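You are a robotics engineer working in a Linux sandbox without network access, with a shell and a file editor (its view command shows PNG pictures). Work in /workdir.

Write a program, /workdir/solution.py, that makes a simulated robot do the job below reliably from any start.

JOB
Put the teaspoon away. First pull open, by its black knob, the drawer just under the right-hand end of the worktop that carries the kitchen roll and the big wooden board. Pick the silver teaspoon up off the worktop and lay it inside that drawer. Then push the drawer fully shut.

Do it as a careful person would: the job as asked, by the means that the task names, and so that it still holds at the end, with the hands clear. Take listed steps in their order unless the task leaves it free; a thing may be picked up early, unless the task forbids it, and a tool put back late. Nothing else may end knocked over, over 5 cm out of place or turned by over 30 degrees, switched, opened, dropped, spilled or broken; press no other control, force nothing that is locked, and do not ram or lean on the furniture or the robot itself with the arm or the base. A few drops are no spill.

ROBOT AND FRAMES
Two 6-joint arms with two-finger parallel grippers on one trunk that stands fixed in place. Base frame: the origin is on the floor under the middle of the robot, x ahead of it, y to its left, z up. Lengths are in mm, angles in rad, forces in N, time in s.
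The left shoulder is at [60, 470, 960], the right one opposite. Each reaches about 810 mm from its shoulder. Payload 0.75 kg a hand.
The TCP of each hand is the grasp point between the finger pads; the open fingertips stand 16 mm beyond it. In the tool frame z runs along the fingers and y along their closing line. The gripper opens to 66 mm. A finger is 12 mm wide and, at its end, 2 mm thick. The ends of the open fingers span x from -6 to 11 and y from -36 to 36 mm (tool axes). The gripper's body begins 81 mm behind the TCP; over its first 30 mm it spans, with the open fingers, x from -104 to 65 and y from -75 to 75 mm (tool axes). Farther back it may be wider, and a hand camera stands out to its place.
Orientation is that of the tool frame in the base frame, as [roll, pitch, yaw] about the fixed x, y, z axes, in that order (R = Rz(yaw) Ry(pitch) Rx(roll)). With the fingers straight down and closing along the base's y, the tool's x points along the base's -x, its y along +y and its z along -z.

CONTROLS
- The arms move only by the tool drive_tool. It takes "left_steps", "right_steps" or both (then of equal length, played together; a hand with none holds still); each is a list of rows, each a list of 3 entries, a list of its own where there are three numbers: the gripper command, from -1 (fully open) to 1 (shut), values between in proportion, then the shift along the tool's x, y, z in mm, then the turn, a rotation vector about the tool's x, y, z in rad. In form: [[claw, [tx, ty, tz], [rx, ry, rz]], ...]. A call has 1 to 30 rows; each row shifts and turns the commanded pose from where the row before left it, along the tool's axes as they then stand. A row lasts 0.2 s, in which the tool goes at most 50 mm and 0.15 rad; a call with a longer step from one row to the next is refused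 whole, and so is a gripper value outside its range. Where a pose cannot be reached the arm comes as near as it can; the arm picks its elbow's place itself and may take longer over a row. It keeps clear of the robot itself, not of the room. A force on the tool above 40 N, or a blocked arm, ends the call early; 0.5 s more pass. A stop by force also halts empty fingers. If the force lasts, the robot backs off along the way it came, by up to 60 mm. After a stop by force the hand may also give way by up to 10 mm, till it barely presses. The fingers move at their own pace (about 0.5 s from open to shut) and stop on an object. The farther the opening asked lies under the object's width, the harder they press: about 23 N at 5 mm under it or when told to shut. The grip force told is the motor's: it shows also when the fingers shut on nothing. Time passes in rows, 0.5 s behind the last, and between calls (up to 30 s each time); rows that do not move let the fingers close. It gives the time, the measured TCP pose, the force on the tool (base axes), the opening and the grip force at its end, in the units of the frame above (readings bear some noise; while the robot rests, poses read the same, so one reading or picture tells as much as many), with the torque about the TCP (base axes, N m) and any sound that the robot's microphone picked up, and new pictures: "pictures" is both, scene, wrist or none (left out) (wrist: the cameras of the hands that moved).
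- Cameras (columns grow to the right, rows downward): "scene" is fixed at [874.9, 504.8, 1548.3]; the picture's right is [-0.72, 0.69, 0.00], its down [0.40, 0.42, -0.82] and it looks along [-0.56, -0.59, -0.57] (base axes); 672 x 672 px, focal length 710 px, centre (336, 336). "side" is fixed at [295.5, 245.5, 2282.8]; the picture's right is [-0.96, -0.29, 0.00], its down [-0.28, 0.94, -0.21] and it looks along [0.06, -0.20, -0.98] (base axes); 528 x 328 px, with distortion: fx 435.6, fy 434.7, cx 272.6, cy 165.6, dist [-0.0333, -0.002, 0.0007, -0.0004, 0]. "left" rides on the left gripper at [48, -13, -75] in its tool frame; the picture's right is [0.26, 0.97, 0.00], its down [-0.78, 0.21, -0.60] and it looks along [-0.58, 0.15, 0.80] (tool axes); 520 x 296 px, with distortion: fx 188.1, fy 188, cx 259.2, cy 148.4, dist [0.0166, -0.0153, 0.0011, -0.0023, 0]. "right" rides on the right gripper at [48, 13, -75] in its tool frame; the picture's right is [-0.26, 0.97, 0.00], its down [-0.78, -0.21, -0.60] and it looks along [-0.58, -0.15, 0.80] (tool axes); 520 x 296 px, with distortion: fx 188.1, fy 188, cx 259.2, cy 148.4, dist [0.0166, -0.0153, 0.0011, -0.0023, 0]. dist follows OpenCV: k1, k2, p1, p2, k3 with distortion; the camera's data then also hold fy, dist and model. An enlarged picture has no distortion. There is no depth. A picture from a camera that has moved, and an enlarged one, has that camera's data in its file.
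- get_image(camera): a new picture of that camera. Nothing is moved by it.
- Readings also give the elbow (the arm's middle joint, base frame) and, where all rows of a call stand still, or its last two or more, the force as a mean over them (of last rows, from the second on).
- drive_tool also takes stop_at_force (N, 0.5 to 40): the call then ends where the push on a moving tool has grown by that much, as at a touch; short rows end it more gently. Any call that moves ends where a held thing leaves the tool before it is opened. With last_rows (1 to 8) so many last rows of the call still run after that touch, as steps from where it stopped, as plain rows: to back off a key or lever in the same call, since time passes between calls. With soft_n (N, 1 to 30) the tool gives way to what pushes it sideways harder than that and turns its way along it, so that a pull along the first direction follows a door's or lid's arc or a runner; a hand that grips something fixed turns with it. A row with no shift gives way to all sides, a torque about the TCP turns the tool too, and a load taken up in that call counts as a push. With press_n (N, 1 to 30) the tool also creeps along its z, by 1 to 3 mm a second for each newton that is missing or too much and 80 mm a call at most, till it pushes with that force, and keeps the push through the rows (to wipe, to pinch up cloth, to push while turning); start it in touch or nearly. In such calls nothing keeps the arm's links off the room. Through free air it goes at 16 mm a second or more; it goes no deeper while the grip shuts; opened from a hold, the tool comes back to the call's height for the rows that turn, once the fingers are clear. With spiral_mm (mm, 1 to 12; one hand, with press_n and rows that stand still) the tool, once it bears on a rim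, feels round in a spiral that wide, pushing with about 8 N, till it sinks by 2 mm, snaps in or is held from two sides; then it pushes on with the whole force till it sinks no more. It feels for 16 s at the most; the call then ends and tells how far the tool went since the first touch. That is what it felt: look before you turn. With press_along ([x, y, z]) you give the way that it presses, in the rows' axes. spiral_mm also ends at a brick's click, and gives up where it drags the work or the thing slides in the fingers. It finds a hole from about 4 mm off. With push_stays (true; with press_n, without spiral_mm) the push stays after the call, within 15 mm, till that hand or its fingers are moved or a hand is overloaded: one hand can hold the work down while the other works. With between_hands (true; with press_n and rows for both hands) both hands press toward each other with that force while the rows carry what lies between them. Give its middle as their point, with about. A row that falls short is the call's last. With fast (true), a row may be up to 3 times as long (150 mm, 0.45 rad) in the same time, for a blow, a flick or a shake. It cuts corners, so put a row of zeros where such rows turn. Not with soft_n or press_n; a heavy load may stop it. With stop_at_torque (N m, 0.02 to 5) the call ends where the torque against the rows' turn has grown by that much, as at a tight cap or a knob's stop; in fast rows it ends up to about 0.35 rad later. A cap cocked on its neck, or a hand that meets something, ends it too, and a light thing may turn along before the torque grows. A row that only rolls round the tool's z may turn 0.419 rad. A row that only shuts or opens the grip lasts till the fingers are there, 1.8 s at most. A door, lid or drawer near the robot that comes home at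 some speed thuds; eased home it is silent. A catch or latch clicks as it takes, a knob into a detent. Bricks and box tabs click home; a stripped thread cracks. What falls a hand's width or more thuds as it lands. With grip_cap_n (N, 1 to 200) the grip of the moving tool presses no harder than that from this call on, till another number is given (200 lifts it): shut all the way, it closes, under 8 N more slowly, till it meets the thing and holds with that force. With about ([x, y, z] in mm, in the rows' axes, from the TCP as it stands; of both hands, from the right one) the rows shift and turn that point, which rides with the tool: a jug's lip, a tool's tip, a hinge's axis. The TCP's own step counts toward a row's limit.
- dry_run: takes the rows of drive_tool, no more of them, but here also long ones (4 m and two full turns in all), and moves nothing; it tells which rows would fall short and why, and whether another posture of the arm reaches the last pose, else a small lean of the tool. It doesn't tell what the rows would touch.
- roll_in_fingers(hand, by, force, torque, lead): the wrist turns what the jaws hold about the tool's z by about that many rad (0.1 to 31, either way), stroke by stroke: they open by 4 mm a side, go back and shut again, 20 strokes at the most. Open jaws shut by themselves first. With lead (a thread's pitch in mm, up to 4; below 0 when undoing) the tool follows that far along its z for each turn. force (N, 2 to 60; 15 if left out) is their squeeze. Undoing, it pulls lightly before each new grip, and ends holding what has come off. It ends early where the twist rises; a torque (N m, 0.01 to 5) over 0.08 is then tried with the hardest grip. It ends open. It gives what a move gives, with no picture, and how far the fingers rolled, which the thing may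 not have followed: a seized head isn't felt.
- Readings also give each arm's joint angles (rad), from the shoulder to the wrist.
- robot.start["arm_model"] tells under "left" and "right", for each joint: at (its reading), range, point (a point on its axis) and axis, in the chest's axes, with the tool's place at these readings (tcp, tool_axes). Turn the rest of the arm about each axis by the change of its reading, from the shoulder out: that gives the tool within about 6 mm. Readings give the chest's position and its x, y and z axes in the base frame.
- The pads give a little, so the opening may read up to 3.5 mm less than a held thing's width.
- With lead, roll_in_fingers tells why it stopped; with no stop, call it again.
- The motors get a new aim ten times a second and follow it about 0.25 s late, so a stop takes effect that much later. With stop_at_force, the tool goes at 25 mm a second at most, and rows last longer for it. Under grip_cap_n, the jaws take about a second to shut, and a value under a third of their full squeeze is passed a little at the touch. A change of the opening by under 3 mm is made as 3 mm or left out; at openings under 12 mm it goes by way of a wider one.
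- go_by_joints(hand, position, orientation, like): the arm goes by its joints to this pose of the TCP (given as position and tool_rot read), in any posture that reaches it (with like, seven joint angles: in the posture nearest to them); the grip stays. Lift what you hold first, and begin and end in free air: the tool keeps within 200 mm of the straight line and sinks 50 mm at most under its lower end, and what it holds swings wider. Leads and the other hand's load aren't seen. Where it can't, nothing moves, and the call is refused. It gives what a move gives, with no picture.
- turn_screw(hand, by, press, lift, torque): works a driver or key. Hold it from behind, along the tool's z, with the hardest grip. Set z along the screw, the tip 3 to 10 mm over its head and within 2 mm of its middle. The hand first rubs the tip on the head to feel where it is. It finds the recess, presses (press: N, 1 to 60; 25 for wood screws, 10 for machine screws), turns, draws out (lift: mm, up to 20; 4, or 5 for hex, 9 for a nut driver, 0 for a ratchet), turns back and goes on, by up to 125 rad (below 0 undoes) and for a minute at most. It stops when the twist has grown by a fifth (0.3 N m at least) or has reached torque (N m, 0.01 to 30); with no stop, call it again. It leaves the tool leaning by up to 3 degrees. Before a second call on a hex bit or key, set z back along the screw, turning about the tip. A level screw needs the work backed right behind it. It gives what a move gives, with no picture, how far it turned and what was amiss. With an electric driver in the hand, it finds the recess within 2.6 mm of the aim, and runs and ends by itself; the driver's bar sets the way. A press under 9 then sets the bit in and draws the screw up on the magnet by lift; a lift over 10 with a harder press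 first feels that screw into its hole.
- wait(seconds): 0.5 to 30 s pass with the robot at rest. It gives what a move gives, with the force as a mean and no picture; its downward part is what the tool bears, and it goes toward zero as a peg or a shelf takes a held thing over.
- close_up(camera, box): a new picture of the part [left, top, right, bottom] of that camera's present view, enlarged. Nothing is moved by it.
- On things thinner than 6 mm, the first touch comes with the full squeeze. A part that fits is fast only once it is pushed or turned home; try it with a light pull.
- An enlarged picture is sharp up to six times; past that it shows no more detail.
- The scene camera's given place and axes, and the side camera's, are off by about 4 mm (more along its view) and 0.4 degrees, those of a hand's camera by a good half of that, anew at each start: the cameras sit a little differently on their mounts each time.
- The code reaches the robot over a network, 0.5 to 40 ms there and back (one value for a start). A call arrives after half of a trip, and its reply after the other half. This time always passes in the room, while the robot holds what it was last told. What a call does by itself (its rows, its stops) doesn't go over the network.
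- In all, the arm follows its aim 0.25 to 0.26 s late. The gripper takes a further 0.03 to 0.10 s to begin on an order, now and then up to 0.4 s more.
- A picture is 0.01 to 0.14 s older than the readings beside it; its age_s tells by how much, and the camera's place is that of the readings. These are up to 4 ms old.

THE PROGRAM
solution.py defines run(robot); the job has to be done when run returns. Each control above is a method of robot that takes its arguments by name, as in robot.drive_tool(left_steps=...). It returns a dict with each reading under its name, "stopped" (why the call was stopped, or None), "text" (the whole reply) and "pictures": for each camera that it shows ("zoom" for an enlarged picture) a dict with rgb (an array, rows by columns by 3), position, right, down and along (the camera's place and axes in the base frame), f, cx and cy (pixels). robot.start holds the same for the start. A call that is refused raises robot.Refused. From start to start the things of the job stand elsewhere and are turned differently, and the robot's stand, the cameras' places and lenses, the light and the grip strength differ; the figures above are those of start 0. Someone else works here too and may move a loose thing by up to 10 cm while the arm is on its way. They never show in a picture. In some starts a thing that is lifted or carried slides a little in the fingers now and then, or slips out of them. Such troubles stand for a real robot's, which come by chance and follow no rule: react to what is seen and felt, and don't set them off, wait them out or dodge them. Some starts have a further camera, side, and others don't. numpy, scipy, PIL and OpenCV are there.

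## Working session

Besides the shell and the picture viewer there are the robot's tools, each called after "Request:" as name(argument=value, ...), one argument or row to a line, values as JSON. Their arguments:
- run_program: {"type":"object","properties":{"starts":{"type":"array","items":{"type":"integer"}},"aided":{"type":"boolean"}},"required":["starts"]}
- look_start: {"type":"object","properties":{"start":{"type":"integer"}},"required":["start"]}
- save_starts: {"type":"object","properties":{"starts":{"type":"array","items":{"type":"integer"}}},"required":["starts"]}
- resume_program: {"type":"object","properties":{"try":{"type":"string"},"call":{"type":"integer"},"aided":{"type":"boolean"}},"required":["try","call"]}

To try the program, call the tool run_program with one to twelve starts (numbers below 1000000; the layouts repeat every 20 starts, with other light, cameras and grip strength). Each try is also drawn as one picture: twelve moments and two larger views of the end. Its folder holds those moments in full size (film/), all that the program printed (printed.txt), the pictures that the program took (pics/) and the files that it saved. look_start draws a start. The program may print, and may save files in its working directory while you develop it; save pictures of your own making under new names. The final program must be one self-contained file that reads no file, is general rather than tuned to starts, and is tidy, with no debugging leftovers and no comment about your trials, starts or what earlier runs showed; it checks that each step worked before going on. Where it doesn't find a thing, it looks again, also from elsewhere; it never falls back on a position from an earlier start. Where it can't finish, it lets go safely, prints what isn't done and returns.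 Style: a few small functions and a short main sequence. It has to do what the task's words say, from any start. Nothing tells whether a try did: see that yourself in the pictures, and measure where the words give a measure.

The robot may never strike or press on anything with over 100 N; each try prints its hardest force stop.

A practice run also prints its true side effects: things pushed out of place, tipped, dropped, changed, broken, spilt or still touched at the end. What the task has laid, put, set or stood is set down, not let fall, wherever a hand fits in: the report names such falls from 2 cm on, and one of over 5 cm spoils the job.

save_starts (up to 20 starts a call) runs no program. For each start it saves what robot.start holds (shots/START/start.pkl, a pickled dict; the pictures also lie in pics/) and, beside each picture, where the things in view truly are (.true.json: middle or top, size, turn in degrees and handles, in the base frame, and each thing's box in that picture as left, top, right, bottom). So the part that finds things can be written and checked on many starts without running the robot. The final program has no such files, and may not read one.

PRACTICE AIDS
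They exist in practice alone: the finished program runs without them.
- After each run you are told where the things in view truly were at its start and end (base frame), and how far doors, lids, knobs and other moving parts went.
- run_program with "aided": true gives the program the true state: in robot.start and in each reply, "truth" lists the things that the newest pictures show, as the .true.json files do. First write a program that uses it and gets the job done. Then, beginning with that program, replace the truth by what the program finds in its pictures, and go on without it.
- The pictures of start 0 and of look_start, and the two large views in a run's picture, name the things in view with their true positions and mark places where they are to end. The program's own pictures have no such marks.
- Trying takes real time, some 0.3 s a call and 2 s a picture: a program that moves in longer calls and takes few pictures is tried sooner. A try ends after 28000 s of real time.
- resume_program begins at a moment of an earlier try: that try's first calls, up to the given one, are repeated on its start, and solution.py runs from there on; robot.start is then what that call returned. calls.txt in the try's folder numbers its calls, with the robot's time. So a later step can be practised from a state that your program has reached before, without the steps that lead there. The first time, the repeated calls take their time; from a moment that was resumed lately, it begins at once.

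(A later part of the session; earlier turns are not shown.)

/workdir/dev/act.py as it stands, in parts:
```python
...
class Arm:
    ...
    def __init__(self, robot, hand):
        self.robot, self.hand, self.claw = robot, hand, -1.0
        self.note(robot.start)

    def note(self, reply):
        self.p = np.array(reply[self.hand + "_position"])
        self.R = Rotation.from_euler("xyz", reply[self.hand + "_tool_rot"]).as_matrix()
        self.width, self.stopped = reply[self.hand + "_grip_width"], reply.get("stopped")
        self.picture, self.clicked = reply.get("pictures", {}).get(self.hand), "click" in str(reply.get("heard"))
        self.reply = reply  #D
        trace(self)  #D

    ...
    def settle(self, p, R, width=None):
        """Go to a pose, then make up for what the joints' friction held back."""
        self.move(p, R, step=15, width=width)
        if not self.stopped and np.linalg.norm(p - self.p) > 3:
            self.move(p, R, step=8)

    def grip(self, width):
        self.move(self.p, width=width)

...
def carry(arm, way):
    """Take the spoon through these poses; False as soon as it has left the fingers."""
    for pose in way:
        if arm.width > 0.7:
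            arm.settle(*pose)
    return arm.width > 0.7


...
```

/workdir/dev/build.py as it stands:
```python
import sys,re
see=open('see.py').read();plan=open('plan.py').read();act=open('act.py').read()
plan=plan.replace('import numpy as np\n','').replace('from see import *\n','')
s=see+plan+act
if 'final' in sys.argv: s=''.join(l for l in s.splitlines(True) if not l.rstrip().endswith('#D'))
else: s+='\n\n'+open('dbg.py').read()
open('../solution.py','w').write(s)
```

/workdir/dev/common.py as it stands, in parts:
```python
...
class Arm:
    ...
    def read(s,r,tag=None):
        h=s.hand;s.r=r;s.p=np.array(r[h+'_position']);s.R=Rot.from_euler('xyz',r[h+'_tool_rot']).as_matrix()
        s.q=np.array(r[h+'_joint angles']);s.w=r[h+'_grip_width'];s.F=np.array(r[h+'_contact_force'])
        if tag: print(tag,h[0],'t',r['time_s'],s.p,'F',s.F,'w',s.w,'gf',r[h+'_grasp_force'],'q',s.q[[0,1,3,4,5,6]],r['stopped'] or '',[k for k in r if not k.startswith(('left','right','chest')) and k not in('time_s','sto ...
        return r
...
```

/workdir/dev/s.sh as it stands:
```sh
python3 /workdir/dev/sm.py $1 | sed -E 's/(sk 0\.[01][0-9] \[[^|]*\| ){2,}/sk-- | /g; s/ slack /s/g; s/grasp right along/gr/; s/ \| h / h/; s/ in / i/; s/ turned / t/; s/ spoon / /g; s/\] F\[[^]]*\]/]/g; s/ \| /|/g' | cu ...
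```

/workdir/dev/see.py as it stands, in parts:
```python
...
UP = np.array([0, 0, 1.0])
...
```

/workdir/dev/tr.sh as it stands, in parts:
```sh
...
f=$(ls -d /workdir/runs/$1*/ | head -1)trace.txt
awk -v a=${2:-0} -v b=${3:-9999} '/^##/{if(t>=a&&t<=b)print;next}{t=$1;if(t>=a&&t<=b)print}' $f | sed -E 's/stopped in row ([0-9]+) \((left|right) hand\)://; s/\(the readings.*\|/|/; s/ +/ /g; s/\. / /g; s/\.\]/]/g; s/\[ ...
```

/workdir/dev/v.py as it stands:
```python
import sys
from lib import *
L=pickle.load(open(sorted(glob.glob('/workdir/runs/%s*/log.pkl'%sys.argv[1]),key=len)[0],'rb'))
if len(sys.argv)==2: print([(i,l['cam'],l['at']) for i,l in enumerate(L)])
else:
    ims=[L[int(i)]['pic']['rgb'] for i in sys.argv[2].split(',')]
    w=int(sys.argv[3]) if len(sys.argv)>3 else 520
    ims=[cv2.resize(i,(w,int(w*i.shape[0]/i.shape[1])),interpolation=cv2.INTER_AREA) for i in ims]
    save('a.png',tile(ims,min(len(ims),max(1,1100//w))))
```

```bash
                say('pull', room.opening.round(1))  #D
                if not (arm.stopped and holds_knob(arm)):
                    break
            return
        arm.grip(54)
        arm.move(shut + (room.opening + 35) * room.n, R, step=12, pictures="wrist")


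def open_drawer(robot, arms, room):
    goal = widest_opening(room)
    for hand, R, reach in strokes(room, goal, on_knob):
        arm = arms[hand]
        come_before(arm, on_knob(room, hand, room.opening, R), R, 54)
        pull(arm, room, R, reach)
        arm.grip(54)
        back_away(arm)
        measure_opening(robot, room)
        if room.opening > min(goal - 15, 255):
            return
    if room.opening < 215:
        raise Stuck("the drawer did not open far enough")


def push_home(arm, room, R):
    """Ease the drawer in until its catch clicks."""
    for force in (15, 15, 22, 28):
        if not arm.clicked:
            arm.move(arm.p - 40 * room.n, R, step=1, stop_at_force=force)
            say('home', force, arm.clicked)  #D


def shut_drawer(robot, arms, room):
    for hand, R, reach in strokes(room, 0, on_panel):
        arm = arms[hand]
        come_before(arm, on_panel(room, hand, room.opening, R), R, 0)
        arm.move(on_panel(room, hand, room.opening + 25, R), R, step=12)
        arm.move(on_panel(room, hand, max(reach, 30), R), R, step=12)
        if reach == 0:
            push_home(arm, room, R)
        room.opening = reach
        back_away(arm)
        if measure_opening(robot, room) and room.opening < 1.5:
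            return
    raise Stuck("I cannot see the drawer fully shut")


# ---------------------------------------------------------------- the spoon

def see_spoon(robot, arms, room, camera):
    """The spoon's middle and yaw on the worktop as this camera sees it, or None."""
    if camera in arms:
        arms[camera].swing(*lookout(camera, room.place(60, -130, TOP)))
    pic = robot.get_image(camera=camera)["pictures"][camera]
    keep(camera, pic)  #D
    best = NO_MATCH
    for u, n in ((-20, -90), (180, -90), (-20, -280), (180, -280)):
        zoomed = best[0] < 0.65 and view(robot, camera, pic, room.place(u, n, TOP), 190)
        if zoomed:
            best = best_of([best, find_spoon(zoomed, room.place(u, n, TOP), 145, allowed=room.on_stone)])
    if camera in arms:
        arms[camera].park()
    else:
        room.beaker = find_beaker(pic, room)
    say(camera, 'spoon %.2f' % best[0], best[0] and room.local(best[1]).round()[:2], best[0] and np.degrees(best[2]).round())  #D
    return best[1:] if best[0] > 0.38 else None


def look_at_spoon(arm, middle, yaw, reach):
    """The spoon's middle and yaw from the hand camera, or None if it is not about there."""
    pic = view(arm.robot, arm.hand, arm.picture, middle, 110)
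    score, *found = find_spoon(pic, middle, reach, yaw + np.radians(range(-12, 13, 2))) if pic else NO_MATCH
    say('hand spoon %.2f' % score, score and (found[0] - middle).round(1), score and np.degrees(found[1] - yaw).round(), 'tool', score and ((found[0] - arm.p) @ arm.R).round(1))  #D
    return found if score > 0.36 else None


def spoon_has_come(robot, room, before):
    """Whether a spoon now lies in the drawer that was not there in the picture before."""
    now = scene_view(robot, room.gap_middle(), 250)
    if not (now and before):
        return False

    def is_new(points):
        return room.in_gap(points) & (sample(now, points, changes(before, now))[0] > 0)

    match = find_spoon(now, room.gap_middle(), 220, allowed=is_new); say('drawer spoon %.2f' % match[0], match[0] and room.local(match[1]).round()[:2], match[0] and np.degrees(match[2]).round()); return match[0] > 0.3  #D
    return find_spoon(now, room.gap_middle(), 220, allowed=is_new)[0] > 0.3


def carry(arm, way):
    """Take the spoon through these poses; False as soon as it has left the fingers."""
    for pose in way:
        if arm.width > 0.7:
            arm.settle(*pose)
    return arm.width > 0.7


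def pick_spoon(arm, middle, yaw, R, along):
    """Home in on the handle, touch down around it, close and lift; True if the spoon is held."""
    def hover(back):
        return on_handle(middle, yaw, along) - R @ (SPOON_IN_HAND + (0, 0, back))

    whole_view = 25 * unit(R[:, 0] * (1, 1, 0))
    arm.swing(*raised(arm.hand, hover(130), R))
    arm.move(hover(90), R, width=66)
    for back, reach in ((75, 45), (45, 18)):
        arm.move(hover(back) + whole_view, R, step=12, pictures="wrist")
        found = look_at_spoon(arm, middle, yaw, reach)
        if not found:
            return False
        middle, yaw = found
    arm.settle(hover(0) + 22 * UP, R, width=32)
    if not arm.touch_down(hover(0)[2]):
        return False
    say('down', ((on_handle(middle, yaw, along) - arm.p) @ arm.R).round(1))  #D
    arm.move(arm.p + R[:, 2] * 13 * abs(R[2, 1]), width=0)  # the lower finger of a tilted hand stays on the stone
    arm.grip(0)
    return carry(arm, [(arm.p + 30 * UP, R)])


def lay_spoon(arm, room, direction):
    """Bring the held spoon to rest on the drawer's floor, or else back where it was."""
    start = arm.p, arm.R
    *way, (rest, R) = plan_laying(room, arm.hand, start, direction)
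    say('lay', NOTE['lay'])  #D
    carry(arm, way)
    for shift in np.outer((0, 20, -20), room.n):
        if not carry(arm, [(way[-1][0] + shift, R), (rest + shift + 25 * UP, R)]) or arm.touch_down(rest[2]):
            say('touch', ((arm.p - rest) @ room.axes).round(1))  #D
            return
    if carry(arm, way[::-1] + [start]):
        arm.touch_down(start[0][2] - 30)


def let_go(arm):
    """Open the fingers, rise clear of drawer and worktop, and park."""
    arm.grip(max(30, arm.width))
    arm.move(np.r_[arm.p[:2], max(arm.p[2] + 40, TOP + 70)], step=10)
    arm.rise()
    arm.park()


def stow_spoon(robot, arms, room):
    nearer = min(SIDE, key=lambda hand: np.linalg.norm(room.place(60, -130, TOP) - shoulder(hand)))
    before, trouble = scene_view(robot, room.gap_middle(), 250), "I cannot find the spoon"
    cameras = ("scene", "scene", nearer, "side", "scene", nearer, "scene")
    cameras = CAMS or cameras  #D
    for camera in cameras:
        found = camera in robot.start["pictures"] and see_spoon(robot, arms, room, camera)
        plan = found and plan_grasp(room, *found)
        if not plan:
            trouble = "the spoon is out of reach" if found else trouble
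            continue
        say('grasp', NOTE['grasp'])  #D
        hand, R, along, direction = plan
        if pick_spoon(arms[hand], *found, R, along):
            lay_spoon(arms[hand], room, direction)
        trouble = None if room.in_gap(arms[hand].p) else "I could not bring the spoon into the drawer"
        let_go(arms[hand])
        if spoon_has_come(robot, room, before):
            return
    if trouble:
        raise Stuck(trouble)
    print("The spoon left the fingers over the drawer and is not on the worktop, but I cannot see it in the drawer.")


def run(robot):
    arms = {hand: Arm(robot, hand) for hand in SIDE}
    to_do = ["opening the drawer", "laying the spoon in the drawer", "shutting the drawer"]
    try:
        room = survey(robot, arms)
        for step in (open_drawer, stow_spoon, shut_drawer):
            step(robot, arms, room)
            to_do.pop(0)
    except (Stuck, robot.Refused) as reason:
        print(f"Not done: {', '.join(to_do)} ({reason}).")
    finally:  #D
        finish()  #D
CAMS = None  #D
E
python3 build.py final && cd .. && python3 -c "import solution" && awk 'length>120{print FILENAME": "FNR": "length}' solution.py; wc solution.py; python3 -m pyflakes solution.py 2>&1 | head; cd dev; python3 build.py; python3 t30.py | head -3
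```

```text
  896  5415 40478 solution.py
python3.13: No module named pyflakes
035_start16 13 18 pos 0.57 [ 76. 125.] 0.028
035_start16 13 18 rev 0.00 0.0 0.026
035_start16 13 18 shift 0.00 0 0.0
```

Request:
run_program(
  starts=[31],
  aided=true,
)

```text
start 31: the program ran to its end; ended at 189 s after 98 calls; force stops 1, the hardest at 49 N; side effects: none; picture: runs/045_start31/film.png
truly, at the start (base frame, mm): cutlery drawer middle [745.0, -272.0, 763.0], slid to 0.0 (shut 0.0, open 410.0); teaspoon middle [576.0, -240.0, 917.0], turned -165.0 degrees; toddler beaker middle [619.0, -371.0, 953.0], turned -135.0 degrees
truly, at the end (base frame, mm): cutlery drawer middle [745.0, -272.0, 763.0], slid to -0.0 (shut 0.0, open 410.0); teaspoon middle [656.0, -286.0, 743.0], turned -138.0 degrees; far1 drawer top [796.0, -322.0, 736.0], turned -135.0 degrees; magnetic planner middle [-40.0, -988.0, 1070.0], turned 135.0 degrees
truly, parts that move: cutlery drawer slides from 0 (shut) to 410 (open) mm: 0 at the start, 0 to 275.4 on the way, -0 at the end; cereal cupboard door turns from 0 (shut) to 100 (open) degrees: 0 at the start, 0 to 0 on the way, 0 at the end
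```

```bash
cd /workdir/dev && ./s.sh 045 800; grep -c REFUSED ../runs/045_start31/trace.txt; grep REFUSED ../runs/045_start31/trace.txt
```

```text
045_start31 sk 0.49 [-0.3 1/0.0|right 0->190s20 [-39 18]|hk 51 36 46|w26.3 [0.5 -1.8 7.1]|lean -0.20 1.9/1.3|!F 49 N|tug 12 24.8/23.8|follow 43.3/42.3|pull 185.4/184.7|sk 0.48 [-0.7 185.8/184.7|left 186->285s31 [33 15]|hk 45 37 45|w26.6 [0.4 0.5 10.8]|pull 278.3/274.9|sk 0.51 [-0.4 277.2/275.4|scene 0.46 [97 -71] 196.0|gr 10s28 [9 -15 0 -1 -9]|hs 0.70 [0.5 0.5 0 ] -2.0 |hs 0.67 [0.5 0.5 0 ] 0.0 |down [2.7 -0.2 4.2] w31.8 [ 95 -70 917.] -165.0 0|lay u 80 turn 0s44 h55 i0 t2s46 rot 0.5|touch [-1.8 -0.9 1.9] w4.4 [ 73 123 743.] -138.0 13|drawer 0.84 [74 121] 220.0|left 277->62s21 [3 27]|sk 0.50 [-0 60.1/60.2|right 60->0s20 [-33 18]|home 15 True/0.0|sk 0.49 [-0 0/-0.0 
0
```

Request:
run_program(
  starts=[22,25,29,32,38,24],
  aided=true,
)

```text
start 22: the program ran to its end; ended at 128 s after 68 calls; force stops 0; side effects: none; picture: runs/046_start22/film.png
truly, at the start (base frame, mm): cutlery drawer middle [781.0, -519.0, 763.0], slid to 0.0 (shut 0.0, open 410.0); teaspoon middle [671.0, -483.0, 917.0], turned 118.0 degrees; toddler beaker middle [588.0, -684.0, 953.0], turned -135.0 degrees
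truly, at the end (base frame, mm): cutlery drawer middle [781.0, -519.0, 763.0], slid to 0.1 (shut 0.0, open 410.0); teaspoon middle [684.0, -515.0, 743.0], turned 64.0 degrees; toddler beaker middle [588.0, -684.0, 953.0], turned -135.0 degrees
truly, parts that move: cutlery drawer slides from 0 (shut) to 410 (open) mm: 0 at the start, 0 to 285.3 on the way, 0.1 at the end; cereal cupboard door turns from 0 (shut) to 100 (open) degrees: 0 at the start, 0 to 0 on the way, 0 at the end

start 25: the program ran to its end; ended at 176 s after 93 calls; force stops 0; side effects: none; picture: runs/046_start25/film.png
truly, at the start (base frame, mm): cutlery drawer middle [710.0, -236.0, 763.0], slid to 0.0 (shut 0.0, open 410.0); teaspoon middle [612.0, -203.0, 917.0], turned -77.0 degrees; magnetic planner middle [-75.0, -952.0, 1070.0], turned 135.0 degrees
truly, at the end (base frame, mm): cutlery drawer middle [710.0, -236.0, 763.0], slid to 0.0 (shut 0.0, open 410.0); teaspoon middle [591.0, -279.0, 743.0], turned 23.0 degrees; toddler beaker middle [508.0, -339.0, 953.0], turned -135.0 degrees; magnetic planner middle [-75.0, -952.0, 1070.0], turned 135.0 degrees
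truly, parts that move: cutlery drawer slides from 0 (shut) to 410 (open) mm: 0 at the start, 0 to 277.1 on the way, 0 at the end; cereal cupboard door turns from 0 (shut) to 100 (open) degrees: 0 at the start, 0 to 0 on the way, 0 at the end

start 29: the program ran to its end; ended at 178 s after 94 calls; force stops 1, the hardest at 40 N; side effects: none; picture: runs/046_start29/film.png
truly, at the start (base frame, mm): cutlery drawer middle [781.0, -236.0, 763.0], slid to 0.0 (shut 0.0, open 410.0); teaspoon middle [647.0, -107.0, 917.0], turned -140.0 degrees; toddler beaker middle [595.0, -395.0, 953.0], turned -135.0 degrees
truly, at the end (base frame, mm): cutlery drawer middle [781.0, -236.0, 763.0], slid to 0.0 (shut 0.0, open 410.0); teaspoon middle [681.0, -262.0, 743.0], turned -167.0 degrees; magnetic planner middle [-5.0, -952.0, 1070.0], turned 135.0 degrees
truly, parts that move: cutlery drawer slides from 0 (shut) to 410 (open) mm: 0 at the start, 0 to 281.1 on the way, 0 at the end; cereal cupboard door turns from 0 (shut) to 100 (open) degrees: 0 at the start, 0 to 0 on the way, 0 at the end

start 32: the program ran to its end; ended at 178 s after 100 calls; force stops 1, the hardest at 40 N; side effects: none; picture: runs/046_start32/film.png
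truly, at the start (base frame, mm): cutlery drawer middle [675.0, -271.0, 763.0], slid to 0.0 (shut 0.0, open 410.0); teaspoon middle [622.0, -209.0, 917.0], turned -39.0 degrees; toddler beaker middle [467.0, -368.0, 953.0], turned -135.0 degrees
truly, at the end (base frame, mm): cutlery drawer middle [675.0, -271.0, 763.0], slid to 0.0 (shut 0.0, open 410.0); teaspoon middle [564.0, -253.0, 743.0], turned 47.0 degrees; far1 drawer top [726.0, -322.0, 736.0], turned -135.0 degrees; toddler beaker middle [467.0, -368.0, 953.0], turned -135.0 degrees
truly, parts that move: cutlery drawer slides from 0 (shut) to 410 (open) mm: 0 at the start, 0 to 237.3 on the way, 0 at the end; cereal cupboard door turns from 0 (shut) to 100 (open) degrees: 0 at the start, 0 to 0 on the way, 0 at the end; utensil drawer slides from 0 (shut) to 410 (open) mm: 0 at the start, 0 to 0 on the way, 0 at the end

start 38: the program ran to its end; ended at 260 s after 139 calls; force stops 0; side effects: tea spoon was dropped, not set down; teaspoon was let fall 21 cm into its place; picture: runs/046_start38/film.png
truly, at the start (base frame, mm): cutlery drawer middle [710.0, -377.0, 763.0], slid to 0.0 (shut 0.0, open 410.0); teaspoon middle [598.0, -493.0, 917.0], turned 37.0 degrees
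truly, at the end (base frame, mm): cutlery drawer middle [710.0, -377.0, 763.0], slid to 0.0 (shut 0.0, open 410.0); teaspoon middle [524.0, -406.0, 741.0], turned 84.0 degrees
truly, parts that move: cutlery drawer slides from 0 (shut) to 410 (open) mm: 0 at the start, 0 to 276.4 on the way, 0 at the end; cereal cupboard door turns from 0 (shut) to 100 (open) degrees: 0 at the start, 0 to 0 on the way, 0 at the end
The spoon left the fingers over the drawer and is not on the worktop, but I cannot see it in the drawer.

start 24: the program ran to its end; ended at 191 s after 109 calls; force stops 0; side effects: none; picture: runs/046_start24/film.png
truly, at the start (base frame, mm): cutlery drawer middle [769.0, 35.0, 763.0], slid to 0.0 (shut 0.0, open 410.0); teaspoon middle [806.0, 102.0, 917.0], turned -113.0 degrees
truly, at the end (base frame, mm): cutlery drawer middle [623.0, 35.0, 763.0], slid to 146.2 (shut 0.0, open 410.0); teaspoon middle [806.0, 102.0, 917.0], turned -113.0 degrees
truly, parts that move: cutlery drawer slides from 0 (shut) to 410 (open) mm: 0 at the start, 0 to 146.2 on the way, 146.2 at the end; cereal cupboard door turns from 0 (shut) to 100 (open) degrees: 0 at the start, 0 to 0 on the way, 0 at the end
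Not done: opening the drawer, laying the spoon in the drawer, shutting the drawer (the drawer did not open far enough).
```

```bash
cd /workdir/dev && ./s.sh 046 1100
```

```text
046_start22 sk 0.50 [5.8 0.8/0.0|right 0->285s21 [-24 21]|hk 44 39 44 45 45|w27.2 [3.7 -1.3 7 ]|lean -0.20 1.6/0.7|tug 12 34.9/30.7|pull 289.8/285.3|sk 0.53 [2.1 284.5/285.3|scene 0.73 [50 -108] 116.0|gr 0s29 [18 -15 0 14 -12]|hs 0.74 [-1 -20.5 0 ] 4.0 |hs 0.75 [-1 2 0] -2.0 |down [1.8 -2.5 8.5] w32.5 [ 63 -120 917.] 118.0 0|lay u 80 turn 180s47 h55 i0 t2s26 rot 1.3|touch [0.2 -0.9 2.3] w2.2 [ 79 133 746.] 52.0 92|drawer 0.69 [61 148] 64.0|right 285->0s6 [0 39]|home 15 True/0.1|sk 0.51 [0.4 0.5/0.1 
046_start24 sk 0.46 [6.9 -1.6/0.0|left 0->95s27 [33 15]|hk 48 38 38 42|w25.7 [4.8 -0.2 6.2]|lean -0.20 1.9/1.4|tug 12 33.3/32.5|pull 33.8/32.9|sk 0.45 [-0.3 32.4/32.9|right 32->145s20 [-24 36]|hk 48 37 46 46 44|w26.9 [-7.9 -1.5 6.8]|pull 134.4/127.4|sk 0.53 [-0.4 126.2/127.8|right 126->162s19 [-24 36]|hk 48 34 40 43 47|w26.9 [-17.4 0.1 4.5]|pull 150.7/139.1|sk 0.54 [-0.3 137.7/139.4|left 138->154s20 [27 33]|hk 46 36 40 40 41|w28.1 [-4.5 0.5 6.7]|pull 145.2/142.4|sk 0.52 [0.2 140.9/142.8|right 141->157s20 [-27 33]|hk 48 36 42 45|w26.9 [-4.5 -1.4 4.6]|pull 146.0/141.5|sk 0.53 [-0.2 139.8/141.3|left 140->156s20 [27 33]|hk 47 34 39 41|w27.7 [-2 -0.1 4.2]|pull 147.3/145.7|sk 0.51 [-0.1 144.2/146.2 
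046_start25 sk 0.48 [-3.4 1.2/0.0|right 0->127s20 [-39 18]|hk 43 30 40 43 41|w26.3 [2.1 -3.1 8.3]|lean -0.17 31.9/31.8|pull 124.6/125.5|sk 0.49 [0.2 126.6/125.8|left 127->285s31 [33 15]|hk 39 38 44|w27.0 [-1.8 0.7 8.2]|pull 278.4/276.8|sk 0.56 [-0.7 278.7/277.1|scene 0.71 [48 -122] 284.0|gr 0s28 [21 15 0 19 -9]|hs 0.69 [-13 2 0] 2.0 |hs 0.69 [0.5 3.5 0 ] 0.0 |down [0.8 -3.7 4.5] w31.9 [ 52 -114 917.] -77.0 0|lay u 120 turn 180s33 h55 i0 t2s35 rot 2.1|touch [-1.1 -0.2 0.6] w2.0 [119 129 746.] 34.0 86|drawer 0.85 [114 114] 24.0|left 279->62s26 [27 21]|sk 0.50 [0.4 63.9/63.9|right 64->0s21 [-24 21]|home 15 True/0.0|sk 0.48 [0 0/0.0 
046_start29 sk 0.34 [-0.1 2.1/0.0|right 0->158s14 [-42 21]|hk 52 41 44|w28.3 [1.2 -1.8 7.8]|lean -0.10 2.3/1.6|!F 40 N|tug 12 55.0/51.7|follow 89.6/86.5|pull 152.7/147.1|sk 0.40 [-0.9 147.4/147.4|left 147->285s31 [33 15]|hk 50 38 43|w27.0 [-0.8 1.4 6.2]|pull 278.6/278.7|sk 0.47 [-1.4 278.3/279.0|scene 0.74 [57 -20] 220.0|gr 0s31 [21 15 0 2 -21]|hs 0.63 [-1 0.5 0 ] -2.0 |hs 0.66 [0.5 0.5 0 ] 0.0 |down [2.2 1.4 4.4] w31.6 [ 51 -14 917.] -140.0 0|lay u 80 turn 0s44 h55 i80 t2s26 rot 0.1|touch [-0.8 0.1 0.5] w1.8 [ 76 135 747.] -139.0 85|drawer 0.74 [87 121] 196.0|left 278->93s21 [15 21]|sk 0.37 [-0.5 92.4/92.2|right 92->0s20 [-33 18]|home 15 True/0.0|sk 0.33 [-0.5 -0.4/0.0 
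046_start32 sk 0.38 [2.3 2.5/0.0|right 0->138s21 [-24 21]|hk 44 38 43|w27.4 [7.6 3.2 8 ]|lean -0.20 26.5/26.2|pull 136.1/135.0|sk 0.42 [-0.8 134.9/135.1|left 135->249s28 [33 15]|hk 45 30 37 38 41|w27.0 [-6.3 2.6 8.7]|pull 240.7/235.9|sk 0.40 [-0.8 237/237.2|scene 0.72 [-8 -134] 324.0|gr -12s31 [21 -30 0 11 18]|hs 0.72 [-5.5 -2.5 0 ] -6.0 |hs 0.09 [-16 3.5 0 ] -6.0 |drawer 0.00 0 0|scene 0.76 [43 -78] 320.0|grasp right along -12s31 [9 -30 0 6 7]|hs 0.68 [-1 -2.5 0 ] -4.0 |hs 0.67 [2 -1 0] 0.0 |down [2.1 -5.5 8 ] w32.6 [ 44 -84 917.] -39.0 18|lay u 80 turn 180s24 h55 i0 t2s55 rot 1.5|touch [-0.7 0.5 0.7] w5.5 [ 64 110 743.] 47.0 13|drawer 0.62 [64 115] 48.0|left 237->0s21 [9 24]|!F 40 N|home 15 True/-0.0|sk 0.37 [0 -0/0.0 
046_start38 sk 0.39 [5 0.8/0.0|right 0->190s21 [-24 21]|hk 45 39 43 46 49|w27.6 [3.5 -2.7 10.3]|lean -0.20 2.6/2.2|tug 12 48.6/47.1|pull 185.3/183.9|sk 0.44 [1.1 182.7/183.9|left 183->285s31 [33 15]|hk 43 30 44 43 42|w27.1 [-3.1 3.3 7.1]|pull 277.9/275.9|sk 0.39 [1.7 274/276.4|scene 0.65 [159 -215] 36.0|gr 0s28 [12 -45 0 -12 2]|hs 0.77 [-1 -23.5 0 ] -2.0 |hs 0.71 [3.5 0.5 0 ] 0.0 |down [4.8 0.4 7.8] w32.2 [ 168 -230 917.] 37.0 0|lay u 80 turn 180s42 h55 i0 t2s31 rot 0.3|touch [0 1.1 215.7] w0.0 [ 80 130 966.] 55.0 90|drawer 0.15 [190 148] 264.0|scene 0.20 [77 -335] 16.0|right 0.26 [113 -249] 128.0|side 0.18 [148 -93] 152.0|scene 0.21 [152 -313] 356.0|right 0.27 [113 -251] 128.0|scene 0.21 [81 -333] 16.0|left 274->122s25 [27 18]|sk 0.45 [0.8 142.3/143.2|right 142->63s20 [-12 39]|sk 0.43 [0.2 87.5/87.9|right 88->0s20 [-12 21]|home 15 False/15.2|home 15 True/0.0|sk 0.39 [-0 0/0.0 
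```

```bash
cd /workdir/dev && grep -n -A14 "^## down" ../runs/046_start38/trace.txt | cut -c1-190 | sed -E 's/ +/ /g'; echo; grep -A12 "^## down" ../runs/034_start18/trace.txt | cut -c1-190| sed -E 's/ +/ /g'; cat ../runs/034_start18/printed.txt | cut -c1-300 | tail -3; ls ../runs/046_start38
```

```text
75:## down [4.8 0.4 7.8]
76- 99.6 r [ 168. -234. 927.] F[-7. -7. 15.] w4.3 g34 q[ 0.01 0.57 1.19 -0.17 1.21 -0.57] | 276.4 spoon [ 168. -234. 918.] 41.0 24
77-100.3 r [ 168. -235. 927.] F[-7. -6. 15.] w4.3 g33 q[ 0.01 0.57 1.19 -0.17 1.21 -0.57] | 276.4 spoon [ 168. -234. 918.] 41.0 24
78-101.3 r [ 169. -232. 946.] F[16. 16. -4.] w1.9 g33 q[ 0.01 0.59 1.1 -0.15 1.33 -0.61] | 276.4 spoon [ 169. -229. 941.] 49.0 80
79-102.2 r [ 170. -234. 953.] F[10. 11. -5.] w1.9 g33 q[ 0.01 0.59 1.08 -0.16 1.35 -0.6 ] | 276.4 spoon [ 170. -233. 947.] 48.0 80
80-## lay u 80 turn 180 slack 42 | h 55 in 0 turned 2 slack 31 rot 0.3
81-103.2 r [ 169. -234. 961.] F[12. 11. -8.] w1.9 g33 q[ 0.01 0.59 1.05 -0.16 1.38 -0.61] | 276.4 spoon [ 170. -233. 955.] 48.0 80
82-104.0 r [ 169. -235. 966.] F[11. 10. -7.] w1.9 g33 q[ 0.01 0.59 1.03 -0.16 1.39 -0.61] | 276.4 spoon [ 170. -233. 960.] 48.0 80
83-109.5 r [ 85. 123. 961.] F[ 8. 0. -6.] w0.0 g30 q[ 0.69 0.33 1.46 -0.01 1.33 -0.09] | 276.4 spoon [ 85. 126. 959.] 56.0 90
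84-110.3 r [ 80. 126. 968.] F[10. 0. -6.] w0.0 g31 q[ 0.7 0.33 1.44 -0. 1.34 -0.09] | 276.4 spoon [ 80. 130. 966.] 55.0 90
85-## touch [ 0. 1.1 215.7]
86-112.1 r [ 80. 127. 968.] F[-6. 0. 3.] w30.0 g0 q[ 0.7 0.33 1.44 0. 1.34 -0.09] thud | 276.4 spoon [160. 165. 742.] 84.0 156
87-113.5 r [ 78. 126. 1003.] F[ 3. 0. -8.] w30.0 g0 q[ 0.7 0.33 1.32 0. 1.48 -0.09] | 276.4 spoon [160. 165. 741.] 83.0 150
88-115.3 r [ 108. 129. 1129.] F[-1. -1. -8.] w30.0 g0 q[ 0.69 0.04 1.32 0. 1.48 -0.09] | 276.4 spoon [160. 165. 741.] 83.0 150
89-116.9 r [ 395. 16. 1107.] F[-8. -7. 6.] w30.0 g0 q[-0.04 -0.49 1.88 -0. 1.76 -0. ] | 276.4 spoon [160. 165. 741.] 83.0 150

## down [1.8 1.7 6.8]
107.7 r [ 90. -291. 928.] F[-0. 1. 7.] w1.1 g28 q[-0.04 0.84 0.74 0. 1.18 -0.52] | 271.1 spoon [ 97. -287. 923.] 38.0 79
108.4 r [ 90. -291. 928.] F[1. 1. 8.] w1.1 g28 q[-0.04 0.84 0.74 0. 1.18 -0.52] | 271.1 spoon [ 97. -287. 923.] 38.0 79
109.5 r [ 91. -290. 950.] F[21. 25. -6.] w1.1 g28 q[-0.04 0.87 0.6 0. 1.32 -0.52] | 271.1 spoon [ 97. -286. 945.] 38.0 80
110.2 r [ 90. -291. 957.] F[10. 13. -2.] w1.1 g28 q[-0.04 0.88 0.56 0. 1.34 -0.52] | 271.1 spoon [ 96. -288. 952.] 38.0 80
## lay u 80 turn 180 slack 40 | h 80 in 80 turned 2 slack 22 rot 0.4
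112.2 r [ 143. -233. 971.] F[-17. -18. 2.] w1.1 g28 q[-0.04 0.5 1.19 0. 1.12 -0.52] | 271.1 spoon [ 148. -230. 967.] 38.0 81
113.3 r [ 144. -232. 990.] F[-14. -16. 0.] w1.1 g28 q[-0.04 0.46 1.19 0.01 1.12 -0.53] | 271.1 spoon [ 149. -228. 985.] 38.0 80
118.7 r [ 83. 121. 989.] F[-17. -4. 3.] w1.1 g28 q[ 0.66 0.1 1.72 0.01 1.01 -0.14] | 271.1 spoon [ 89. 124. 984.] 56.0 88
119.6 r [ 82. 125. 989.] F[-14. -1. 1.] w1.1 g28 q[ 0.65 0.1 1.72 0.06 1. -0.18] | 271.1 spoon [ 88. 129. 984.] 57.0 90
120.3 r [ 82. 123. 989.] F[-11. -1. -2.] w1.1 g28 q[ 0.64 0.1 1.72 0.06 1. -0.18] | 271.1 spoon [ 89. 127. 984.] 56.0 90
121.0 r [ 83. 122. 990.] F[-3. 0. -6.] w1.1 g27 q[ 0.64 0.1 1.72 0.06 1. -0.18] | 271.1 spoon [ 89. 125. 985.] 56.0 90
124.5 r [ 73. 121. 794.] F[-3. -1. 6.] w0.0 g26 q[ 0.64 0.44 1.98 0.14 0.37 -0.27] | 271.1 spoon [ 81. 124. 792.] 55.0 91
--
## down [-27.8 -22.6 37.8]
183.4 r [ 89. -339. 926.] F[19. 17. -1.] w0.0 g21 q[ 0.1 1.11 0.37 -0.69 1.28 -0.7 ] | 271.1 spoon [ 93. 140. 743.] 62.0 18
184.1 r [ 89. -339. 926.] F[19. 17. 0.] w0.0 g22 q[ 0.1 1.11 0.37 -0.69 1.28 -0.7 ] | 271.1 spoon [ 93. 140. 743.] 62.0 18
185.5 r [ 89. -342. 933.] F[-10. -9. 3.] w28.8 g0 q[ 0.1 1.1 0.38 -0.71 1.27 -0.7 ] | 271.1 spoon [ 93. 140. 743.] 62.0 18
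186.7 r [ 89. -339. 944.] F[10. 8. 2.] w29.9 g0 q[ 0.1 1.13 0.26 -0.68 1.34 -0.77] | 271.1 spoon [ 93. 140. 743.] 62.0 18
188.8 r [ 101. -329. 1097.] F[-1. -1. -7.] w29.9 g0 q[ 0.1 0.85 0.36 -0.68 1.31 -0.74] | 271.1 spoon [ 93. 140. 743.] 62.0 18
191.2 r [ 525. -24. 1106.] F[ -1. -10. 6.] w29.9 g0 q[-0.8 -0.49 1.88 -0. 1.76 -0. ] | 271.1 spoon [ 93. 140. 743.] 62.0 18
193.1 r [ 150. -72. 1124.] F[ 14. 9. -11.] w29.9 g0 q[0.2 0.18 1.14 0. 1.6 0. ] | 271.1 spoon [ 93. 140. 743.] 62.0 18
199.9 r [ 525. -24. 1107.] F[ -1. -10. 6.] w29.9 g0 q[-0.79 -0.49 1.88 -0. 1.76 -0. ] | 271.1 spoon [ 93. 140. 743.] 62.0 18
## right spoon 0.49 [-118. -41.] 80.0
## grasp right along -12 slack 29 lean,aside,skew,tilt,pitch [ 36. 30. -20. -3. 36.]
204.4 r [ -10. -54. 1119.] F[18. 10. -8.] w29.9 g0 q[ 0.25 0.39 1.01 0.44 1.15 -0.9 ] | 271.1 spoon [ 93. 140. 743.] 62.0 18
206.1 r [-62. -57. 991.] F[22. 12. -4.] w66.0 g0 q[ 0.29 0.68 0.91 0.44 1.09 -0.89] | 271.1 spoon [ 93. 140. 743.] 62.0 18
--
## down [-28.1 -24.2 39.3]
237.0 r [ 88. -339. 928.] F[17. 13. -1.] w0.0 g22 q[ 0.1 1.12 0.33 -0.68 1.3 -0.72] | 271.1 spoon [ 93. 140. 743.] 62.0 18
237.7 r [ 88. -339. 928.] F[15. 14. 0.] w0.0 g21 q[ 0.1 1.12 0.33 -0.68 1.3 -0.72] | 271.1 spoon [ 93. 140. 743.] 62.0 18
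239.2 r [ 88. -342. 933.] F[-6. -7. 2.] w29.0 g0 q[ 0.1 1.11 0.35 -0.7 1.28 -0.71] | 271.1 spoon [ 93. 140. 743.] 62.0 18
240.3 r [ 90. -339. 946.] F[10. 8. 1.] w29.9 g0 q[ 0.1 1.13 0.26 -0.68 1.34 -0.77] | 271.1 spoon [ 93. 140. 743.] 62.0 18
242.4 r [ 103. -328. 1102.] F[ 1. 2. -7.] w29.9 g0 q[ 0.1 0.85 0.34 -0.68 1.32 -0.74] | 271.1 spoon [ 93. 140. 743.] 62.0 18
244.8 r [ 525. -24. 1107.] F[ -1. -12. 7.] w29.9 g0 q[-0.8 -0.49 1.88 -0. 1.76 -0.01] | 271.1 spoon [ 93. 140. 743.] 62.0 18
Not done: I could not bring the spoon into the drawer
calls.txt
film
film.png
log.pkl
pics
printed.txt
solution.py
trace.txt
```

```bash
cd /workdir/runs && cat */trace.txt | grep -o "STOP.*|" | sed -E 's/[0-9]+/N/g; s/(left|right) hand/H/' | cut -c1-120 | sort | uniq -c | sort -rn | head; grep -l thud */trace.txt; for f in $(grep -l thud */trace.txt); do echo $f; grep -B2 -m1 thud $f | sed -E 's/ +/ /g; s/q\[[^]]*\]//' | cut -c1-230; done
```

```text
     65 STOP stopped in row N (H): the force on the tool passed its limit at N N (the readings are from after the |
     45 STOP stopped in row N (H): the force on the tool passed its limit at N N (the readings are from after the  |
     17 STOP stopped in row N (H): the force on the tool changed by as much as was asked; the commanded pose now  |
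      5 STOP stopped in row N (H): the held thing left the tool; the commanded pose is now the measured one |
      2 STOP stopped in row N (H): the force on the tool changed by as much as was asked; the commanded pose now l |
      2 STOP stopped in row N (H): the arm was blocked (hand on something outside); the commanded pose is now the  |
046_start38/trace.txt
046_start38/trace.txt
110.3 r [ 80. 126. 968.] F[10. 0. -6.] w0.0 g31  | 276.4 spoon [ 80. 130. 966.] 55.0 90
## touch [ 0. 1.1 215.7]
112.1 r [ 80. 127. 968.] F[-6. 0. 3.] w30.0 g0  thud | 276.4 spoon [160. 165. 742.] 84.0 156
```

```bash
cd /workdir/runs && for f in $(grep -l "held thing left" */trace.txt); do echo $f; grep -B2 -A2 "held thing left" $f | sed -E 's/ +/ /g; s/q\[[^]]*\]//; s/stopped in row/r/; s/; the commanded.*\|/|/' | cut -c1-160; done; echo; for f in */trace.txt; do grep -A40 "^## down" $f | awk '/## touch/{exit} /^ *[0-9]/{for(i=1;i<=NF;i++) if($i~/^w[0-9]/) w=substr($i,2); if(w!=l) printf "%s/%s ",w,$NF; l=w}' | cut -c1-70 | sed "s#^#${f%/*} #" | awk 1; done | tail -36
```

```text
024_start0/trace.txt
 22.7 r [-25. 14. 785.] F[ 23. -21. 8.] w25.8 g23  | 1.5 spoon [ 25. -39. 917.] 12.0 0
## lean 1.2
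 24.3 r [-27. 82. 763.] F[ 2. -1. 2.] w0.0 g18  STOP r 2 (right hand): the held thing left the tool| 0.0 spoon [ 25. -39. 917.] 12.0 0
## tug 0 69.9
 25.4 r [-27. 83. 763.] F[-2. -0. 0.] w61.5 g0  | 0.0 spoon [ 25. -39. 917.] 12.0 0
--
 50.2 r [-25. 14. 784.] F[ 23. -20. 8.] w25.8 g23  | 1.4 spoon [ 25. -39. 917.] 12.0 0
## lean 1.3
 51.7 r [-27. 82. 764.] F[ 4. -0. 1.] w0.0 g18  STOP r 2 (right hand): the held thing left the tool| 0.0 spoon [ 25. -39. 917.] 12.0 0
## tug 0 70.0
 52.9 r [-27. 82. 764.] F[ 4. -1. 2.] w61.7 g0  | 0.0 spoon [ 25. -39. 917.] 12.0 0
--
 78.7 r [-24. 14. 785.] F[ 22. -22. 7.] w26.0 g23  | 1.4 spoon [ 25. -39. 917.] 12.0 0
## lean 1.4
 80.4 r [-28. 83. 769.] F[4. 1. 0.] w0.0 g18  STOP r 2 (right hand): the held thing left the tool| 0.0 spoon [ 25. -39. 917.] 12.0 0
## tug 0 70.5
 81.6 r [-28. 83. 769.] F[ 3. -1. 0.] w62.1 g0  | 0.0 spoon [ 25. -39. 917.] 12.0 0
--
## lean -2.0
## pull 6.7
110.9 r [-31. 75. 790.] F[-2. -1. -1.] w0.0 g18  STOP r 5 (right hand): the held thing left the tool| 0.0 spoon [ 25. -39. 917.] 12.0 0
## lean 55.3
112.0 r [-31. 75. 790.] F[ 8. -2. 2.] w62.1 g0  | 0.0 spoon [ 25. -39. 917.] 12.0 0
032_start5/trace.txt
## lay u 120 turn 180 slack 38 | h 80 in 80 turned 2 slack 22 rot 2.1
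229.5 r [ 120. -109. 980.] F[-21. -9. 3.] w5.7 g0  | 236.5 spoon [106. -90. 966.] -71.0 48
230.4 r [ 121. -109. 981.] F[-9. -4. 4.] w0.0 g20  STOP r 1 (right hand): the held thing left the tool| 236.5 spoon [102. -62. 917.] -69.0 13
235.3 r [121. 120. 993.] F[24. -2. -6.] w0.0 g20  | 236.5 spoon [102. -62. 917.] -69.0 13
236.0 r [118. 121. 990.] F[26. -3. -8.] w0.0 g20  | 236.5 spoon [102. -62. 917.] -69.0 13

029_start0 6.0/6 
031_start1 4.6/16 4.5/28 1.9/90 
031_start2 2.1/89 
031_start3 5.9/5 
032_start10 5.7/6 1.5/86 
032_start11 5.8/20 5.6/21 
032_start12 5.0/18 1.7/85 
032_start5 4.2/9 4.4/14 5.7/48 0.0/13 
032_start7 4.9/22 2.0/95 
032_start8 3.2/12 2.8/13 3.0/11 3.2/6 
032_start9 5.7/14 
033_start5 1.5/69 1.3/82 
034_start13 1.9/64 
034_start14 4.0/6 
034_start15 1.8/88 
034_start16 6.4/1 
034_start17 1.8/73 
034_start18 1.1/79 0.0/91 29.9/18 66.0/18 0.0/18 28.8/18 29.9/18 66.0/18 31.9/18 0
034_start19 5.1/18 
034_start6 4.3/13 4.1/13 3.5/48 
035_start16 4.5/14 
036_start0 1.9/94 
036_start3 6.3/12 
045_start31 4.4/12 
046_start22 4.8/11 2.0/90 2.2/92 
046_start25 1.8/66 2.0/86 
046_start29 4.6/24 4.5/24 1.8/87 
046_start32 5.5/5 
046_start38 4.3/24 1.9/80 0.0/90 
```

```bash
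cd /workdir/dev && python3 - <<'E'
s=open('act.py').read()
def rep(a,b):
    global s
    assert s.count(a)==1,(a,s.count(a))
    s=s.replace(a,b)
rep('''        self.robot, self.hand, self.claw = robot, hand, -1.0
''','''        self.robot, self.hand, self.claw, self.has_spoon = robot, hand, -1.0, False
''')
rep('''        self.reply = reply  #D
''','''        self.has_spoon &= "left the tool" not in str(self.stopped)
        self.reply = reply  #D
''')
rep('''    """Take the spoon through these poses; False as soon as it has left the fingers."""
    for pose in way:
        if arm.width > 0.7:
            arm.settle(*pose)
    return arm.width > 0.7
''','''    """Take the spoon through these poses; False as soon as the robot tells that it has left the fingers.

    The opening does not show this: held by its flat sides, the handle can read as nothing.
    """
    for pose in way:
        if arm.has_spoon:
            arm.settle(*pose)
    return arm.has_spoon
''')
rep('''    arm.grip(0)
    return carry(arm, [(arm.p + 30 * UP, R)])
''','''    arm.grip(0)
    arm.has_spoon = arm.width > 0.7
    return carry(arm, [(arm.p + 30 * UP, R)])
''')
open('act.py','w').write(s)
E
python3 build.py; python3 v.py 046_start38 | cut -c1-700
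```

```text
[(0, 'scene', 7), (1, 'scene', 7), (2, 'right', 13), (3, 'right', 15), (4, 'right', 17), (5, 'right', 19), (6, 'right', 21), (7, 'scene', 36), (8, 'left', 42), (9, 'left', 44), (10, 'left', 46), (11, 'left', 48), (12, 'left', 50), (13, 'scene', 61), (14, 'scene', 62), (15, 'scene', 62), (16, 'scene', 62), (17, 'scene', 62), (18, 'right', 67), (19, 'right', 69), (20, 'scene', 90), (21, 'scene', 91), (22, 'scene', 91), (23, 'scene', 91), (24, 'scene', 91), (25, 'scene', 91), (26, 'right', 93), (27, 'right', 93), (28, 'right', 93), (29, 'right', 93), (30, 'right', 93), (31, 'side', 95), (32, 'side', 95), (33, 'side', 95), (34, 'side', 95), (35, 'side', 95), (36, 'scene', 96), (37, 'scene', 96),
```

Request:
run_program(
  starts=[38,18,58],
  aided=true,
)

```text
start 38: the program ran to its end; ended at 218 s after 112 calls; force stops 0; side effects: none; picture: runs/047_start38/film.png
truly, at the start (base frame, mm): cutlery drawer middle [710.0, -377.0, 763.0], slid to 0.0 (shut 0.0, open 410.0); teaspoon middle [598.0, -493.0, 917.0], turned 37.0 degrees
truly, at the end (base frame, mm): cutlery drawer middle [710.0, -377.0, 763.0], slid to 0.0 (shut 0.0, open 410.0); teaspoon middle [601.0, -374.0, 743.0], turned 69.0 degrees
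truly, parts that move: cutlery drawer slides from 0 (shut) to 410 (open) mm: 0 at the start, 0 to 277.8 on the way, 0 at the end; cereal cupboard door turns from 0 (shut) to 100 (open) degrees: 0 at the start, 0 to 0 on the way, 0 at the end

start 18: the program ran to its end; ended at 210 s after 106 calls; force stops 0; side effects: none; picture: runs/047_start18/film.png
truly, at the start (base frame, mm): cutlery drawer middle [710.0, -378.0, 763.0], slid to 0.0 (shut 0.0, open 410.0); teaspoon middle [598.0, -494.0, 917.0], turned 37.0 degrees; toddler beaker middle [637.0, -609.0, 953.0], turned -135.0 degrees
truly, at the end (base frame, mm): cutlery drawer middle [710.0, -378.0, 763.0], slid to 0.0 (shut 0.0, open 410.0); teaspoon middle [597.0, -389.0, 743.0], turned 71.0 degrees
truly, parts that move: cutlery drawer slides from 0 (shut) to 410 (open) mm: 0 at the start, 0 to 277.5 on the way, 0 at the end; cereal cupboard door turns from 0 (shut) to 100 (open) degrees: 0 at the start, 0 to 0 on the way, 0 at the end

start 58: the program ran to its end; ended at 243 s after 126 calls; force stops 0; side effects: none; picture: runs/047_start58/film.png
truly, at the start (base frame, mm): cutlery drawer middle [710.0, -377.0, 763.0], slid to 0.0 (shut 0.0, open 410.0); teaspoon middle [598.0, -493.0, 917.0], turned 37.0 degrees
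truly, at the end (base frame, mm): cutlery drawer middle [710.0, -377.0, 763.0], slid to 0.0 (shut 0.0, open 410.0); teaspoon middle [595.0, -386.0, 743.0], turned 63.0 degrees
truly, parts that move: cutlery drawer slides from 0 (shut) to 410 (open) mm: 0 at the start, 0 to 276.1 on the way, 0 at the end; cereal cupboard door turns from 0 (shut) to 100 (open) degrees: 0 at the start, 0 to 0 on the way, 0 at the end
```

```bash
cd /workdir/dev && ./s.sh 047 1300 | sed -E 's/^([^ ]*) .*\|(scene 0\.[4-9][^|]*\|gr 0s|scene)/\1 \2/' ; for f in ../runs/047*/trace.txt; do grep -A14 "^## down" $f | awk '/## touch/{exit} /^ *[0-9]/{for(i=1;i<=NF;i++) if($i~/^w[0-9]/) w=substr($i,2); if(w!=l) printf "%s/%s ",w,$NF; l=w}'; echo; done; ./s.sh 047_start58 1300
```

```text
047_start18 scene 0.62 [157 -215] 36.0|gr 0s28 [9 -30 -10 -8 5]|hs 0.78 [-1 -10 0] -2.0 |hs 0.74 [0.5 0.5 0 ] 0.0 |down [4.1 1.8 6.9] w31.9 [ 161 -221 917.] 37.0 0|lay u 80 turn 180s43 h55 i0 t2s42 rot 0.4|touch [-0.2 -0.1 1 ] w0.0 [ 83 129 751.] 55.0 88|drawer 0.83 [85 142] 72.0|left 276->123s22 [27 18]|sk 0.50 [0 133.6/134.9|right 134->59s21 [-15 36]|sk 0.49 [-0.2 73.5/73.9|right 73->0s23 [-15 21]|home 15 True/0.0|sk 0.45 [0.4 0.4/0.0 
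047_start38 scene 0.65 [159 -215] 36.0|gr 0s28 [12 -45 0 -12 2]|hs 0.78 [-1 -23.5 0 ] -2.0 |hs 0.71 [2 0.5 0 ] 0.0 |down [6 1.3 7.8] w31.9 [ 168 -230 917.] 37.0 0|lay u 80 turn 180s42 h55 i0 t2s30 rot 0.2|touch [1.4 -0.3 0.5] w1.7 [ 82 129 748.] 56.0 92|drawer 0.77 [75 147] 68.0|left 275->122s26 [27 18]|sk 0.44 [0.7 139.3/140.3|right 139->62s20 [-15 36]|sk 0.43 [0.4 84.6/84.9|right 85->0s22 [-12 21]|home 15 True/0.0|sk 0.39 [-0 0/0.0 
047_start58 scene 0.61 [96 -287] 36.0|grasp right along 0s24 [21 -15 -10 -15 15]|hs 0.62 [3.5 -5.5 0 ] -2.0 |hs 0.66 [2 -1 0] 2.0 |down [4 0.8 9.4] w31.7 [ 98 -293 917.] 35.0 13|lay u 80 turn 180s44 h55 i80 t2s20 rot 0.4|touch [-0.2 -1.2 3 ] w1.9 [ 84 129 746.] 53.0 92|drawer 0.79 [84 140] 64.0|left 277->123s25 [24 18]|sk 0.57 [1 133/132.8|right 133->59s22 [-18 36]|sk 0.54 [0.4 73.3/72.9|right 73->0s21 [-18 21]|home 15 True/0.0|sk 0.51 [-0 0/0.0 
1.5/85 0.0/88 
1.7/79 
1.9/76 
047_start58 sk 0.51 [1.1 -1.3/0.0|right 0->190s21 [-24 21]|hk 52 41 44 48 47|w27.1 [3.5 -2.6 5.4]|lean -0.20 17.3/17.1|tug 12 51.6/47.5|pull 181.0/178.0|sk 0.60 [1.6 178.1/178.1|left 178->285s31 [33 15]|hk 46 31 45|w25.9 [0.5 5.3 7.5]|pull 278.2/275.7|sk 0.55 [2.2 277.3/276.1|scene 0.64 [158 -215] 36.0|gr -12s27 [9 -45 0 -9 1]|hs 0.13 [6.5 33.5 0 ] -8.0 |drawer 0.00 0 0|scene 0.61 [96 -287] 36.0|grasp right along 0s24 [21 -15 -10 -15 15]|hs 0.62 [3.5 -5.5 0 ] -2.0 |hs 0.66 [2 -1 0] 2.0 |down [4 0.8 9.4] w31.7 [ 98 -293 917.] 35.0 13|lay u 80 turn 180s44 h55 i80 t2s20 rot 0.4|touch [-0.2 -1.2 3 ] w1.9 [ 84 129 746.] 53.0 92|drawer 0.79 [84 140] 64.0|left 277->123s25 [24 18]|sk 0.57 [1 133/132.8|right 133->59s22 [-18 36]|sk 0.54 [0.4 73.3/72.9|right 73->0s21 [-18 21]|home 15 True/0.0|sk 0.51 [-0 0/0.0 
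```

```bash
cd /workdir/dev && python3 build.py && sed -i 's/^    cameras = CAMS or cameras  #D/    [see_spoon(robot, arms, room, c) for c in (nearer, "side") if c in robot.start["pictures"]]/' ../solution.py && grep -c 'for c in (nearer' ../solution.py
```

```text
1
```

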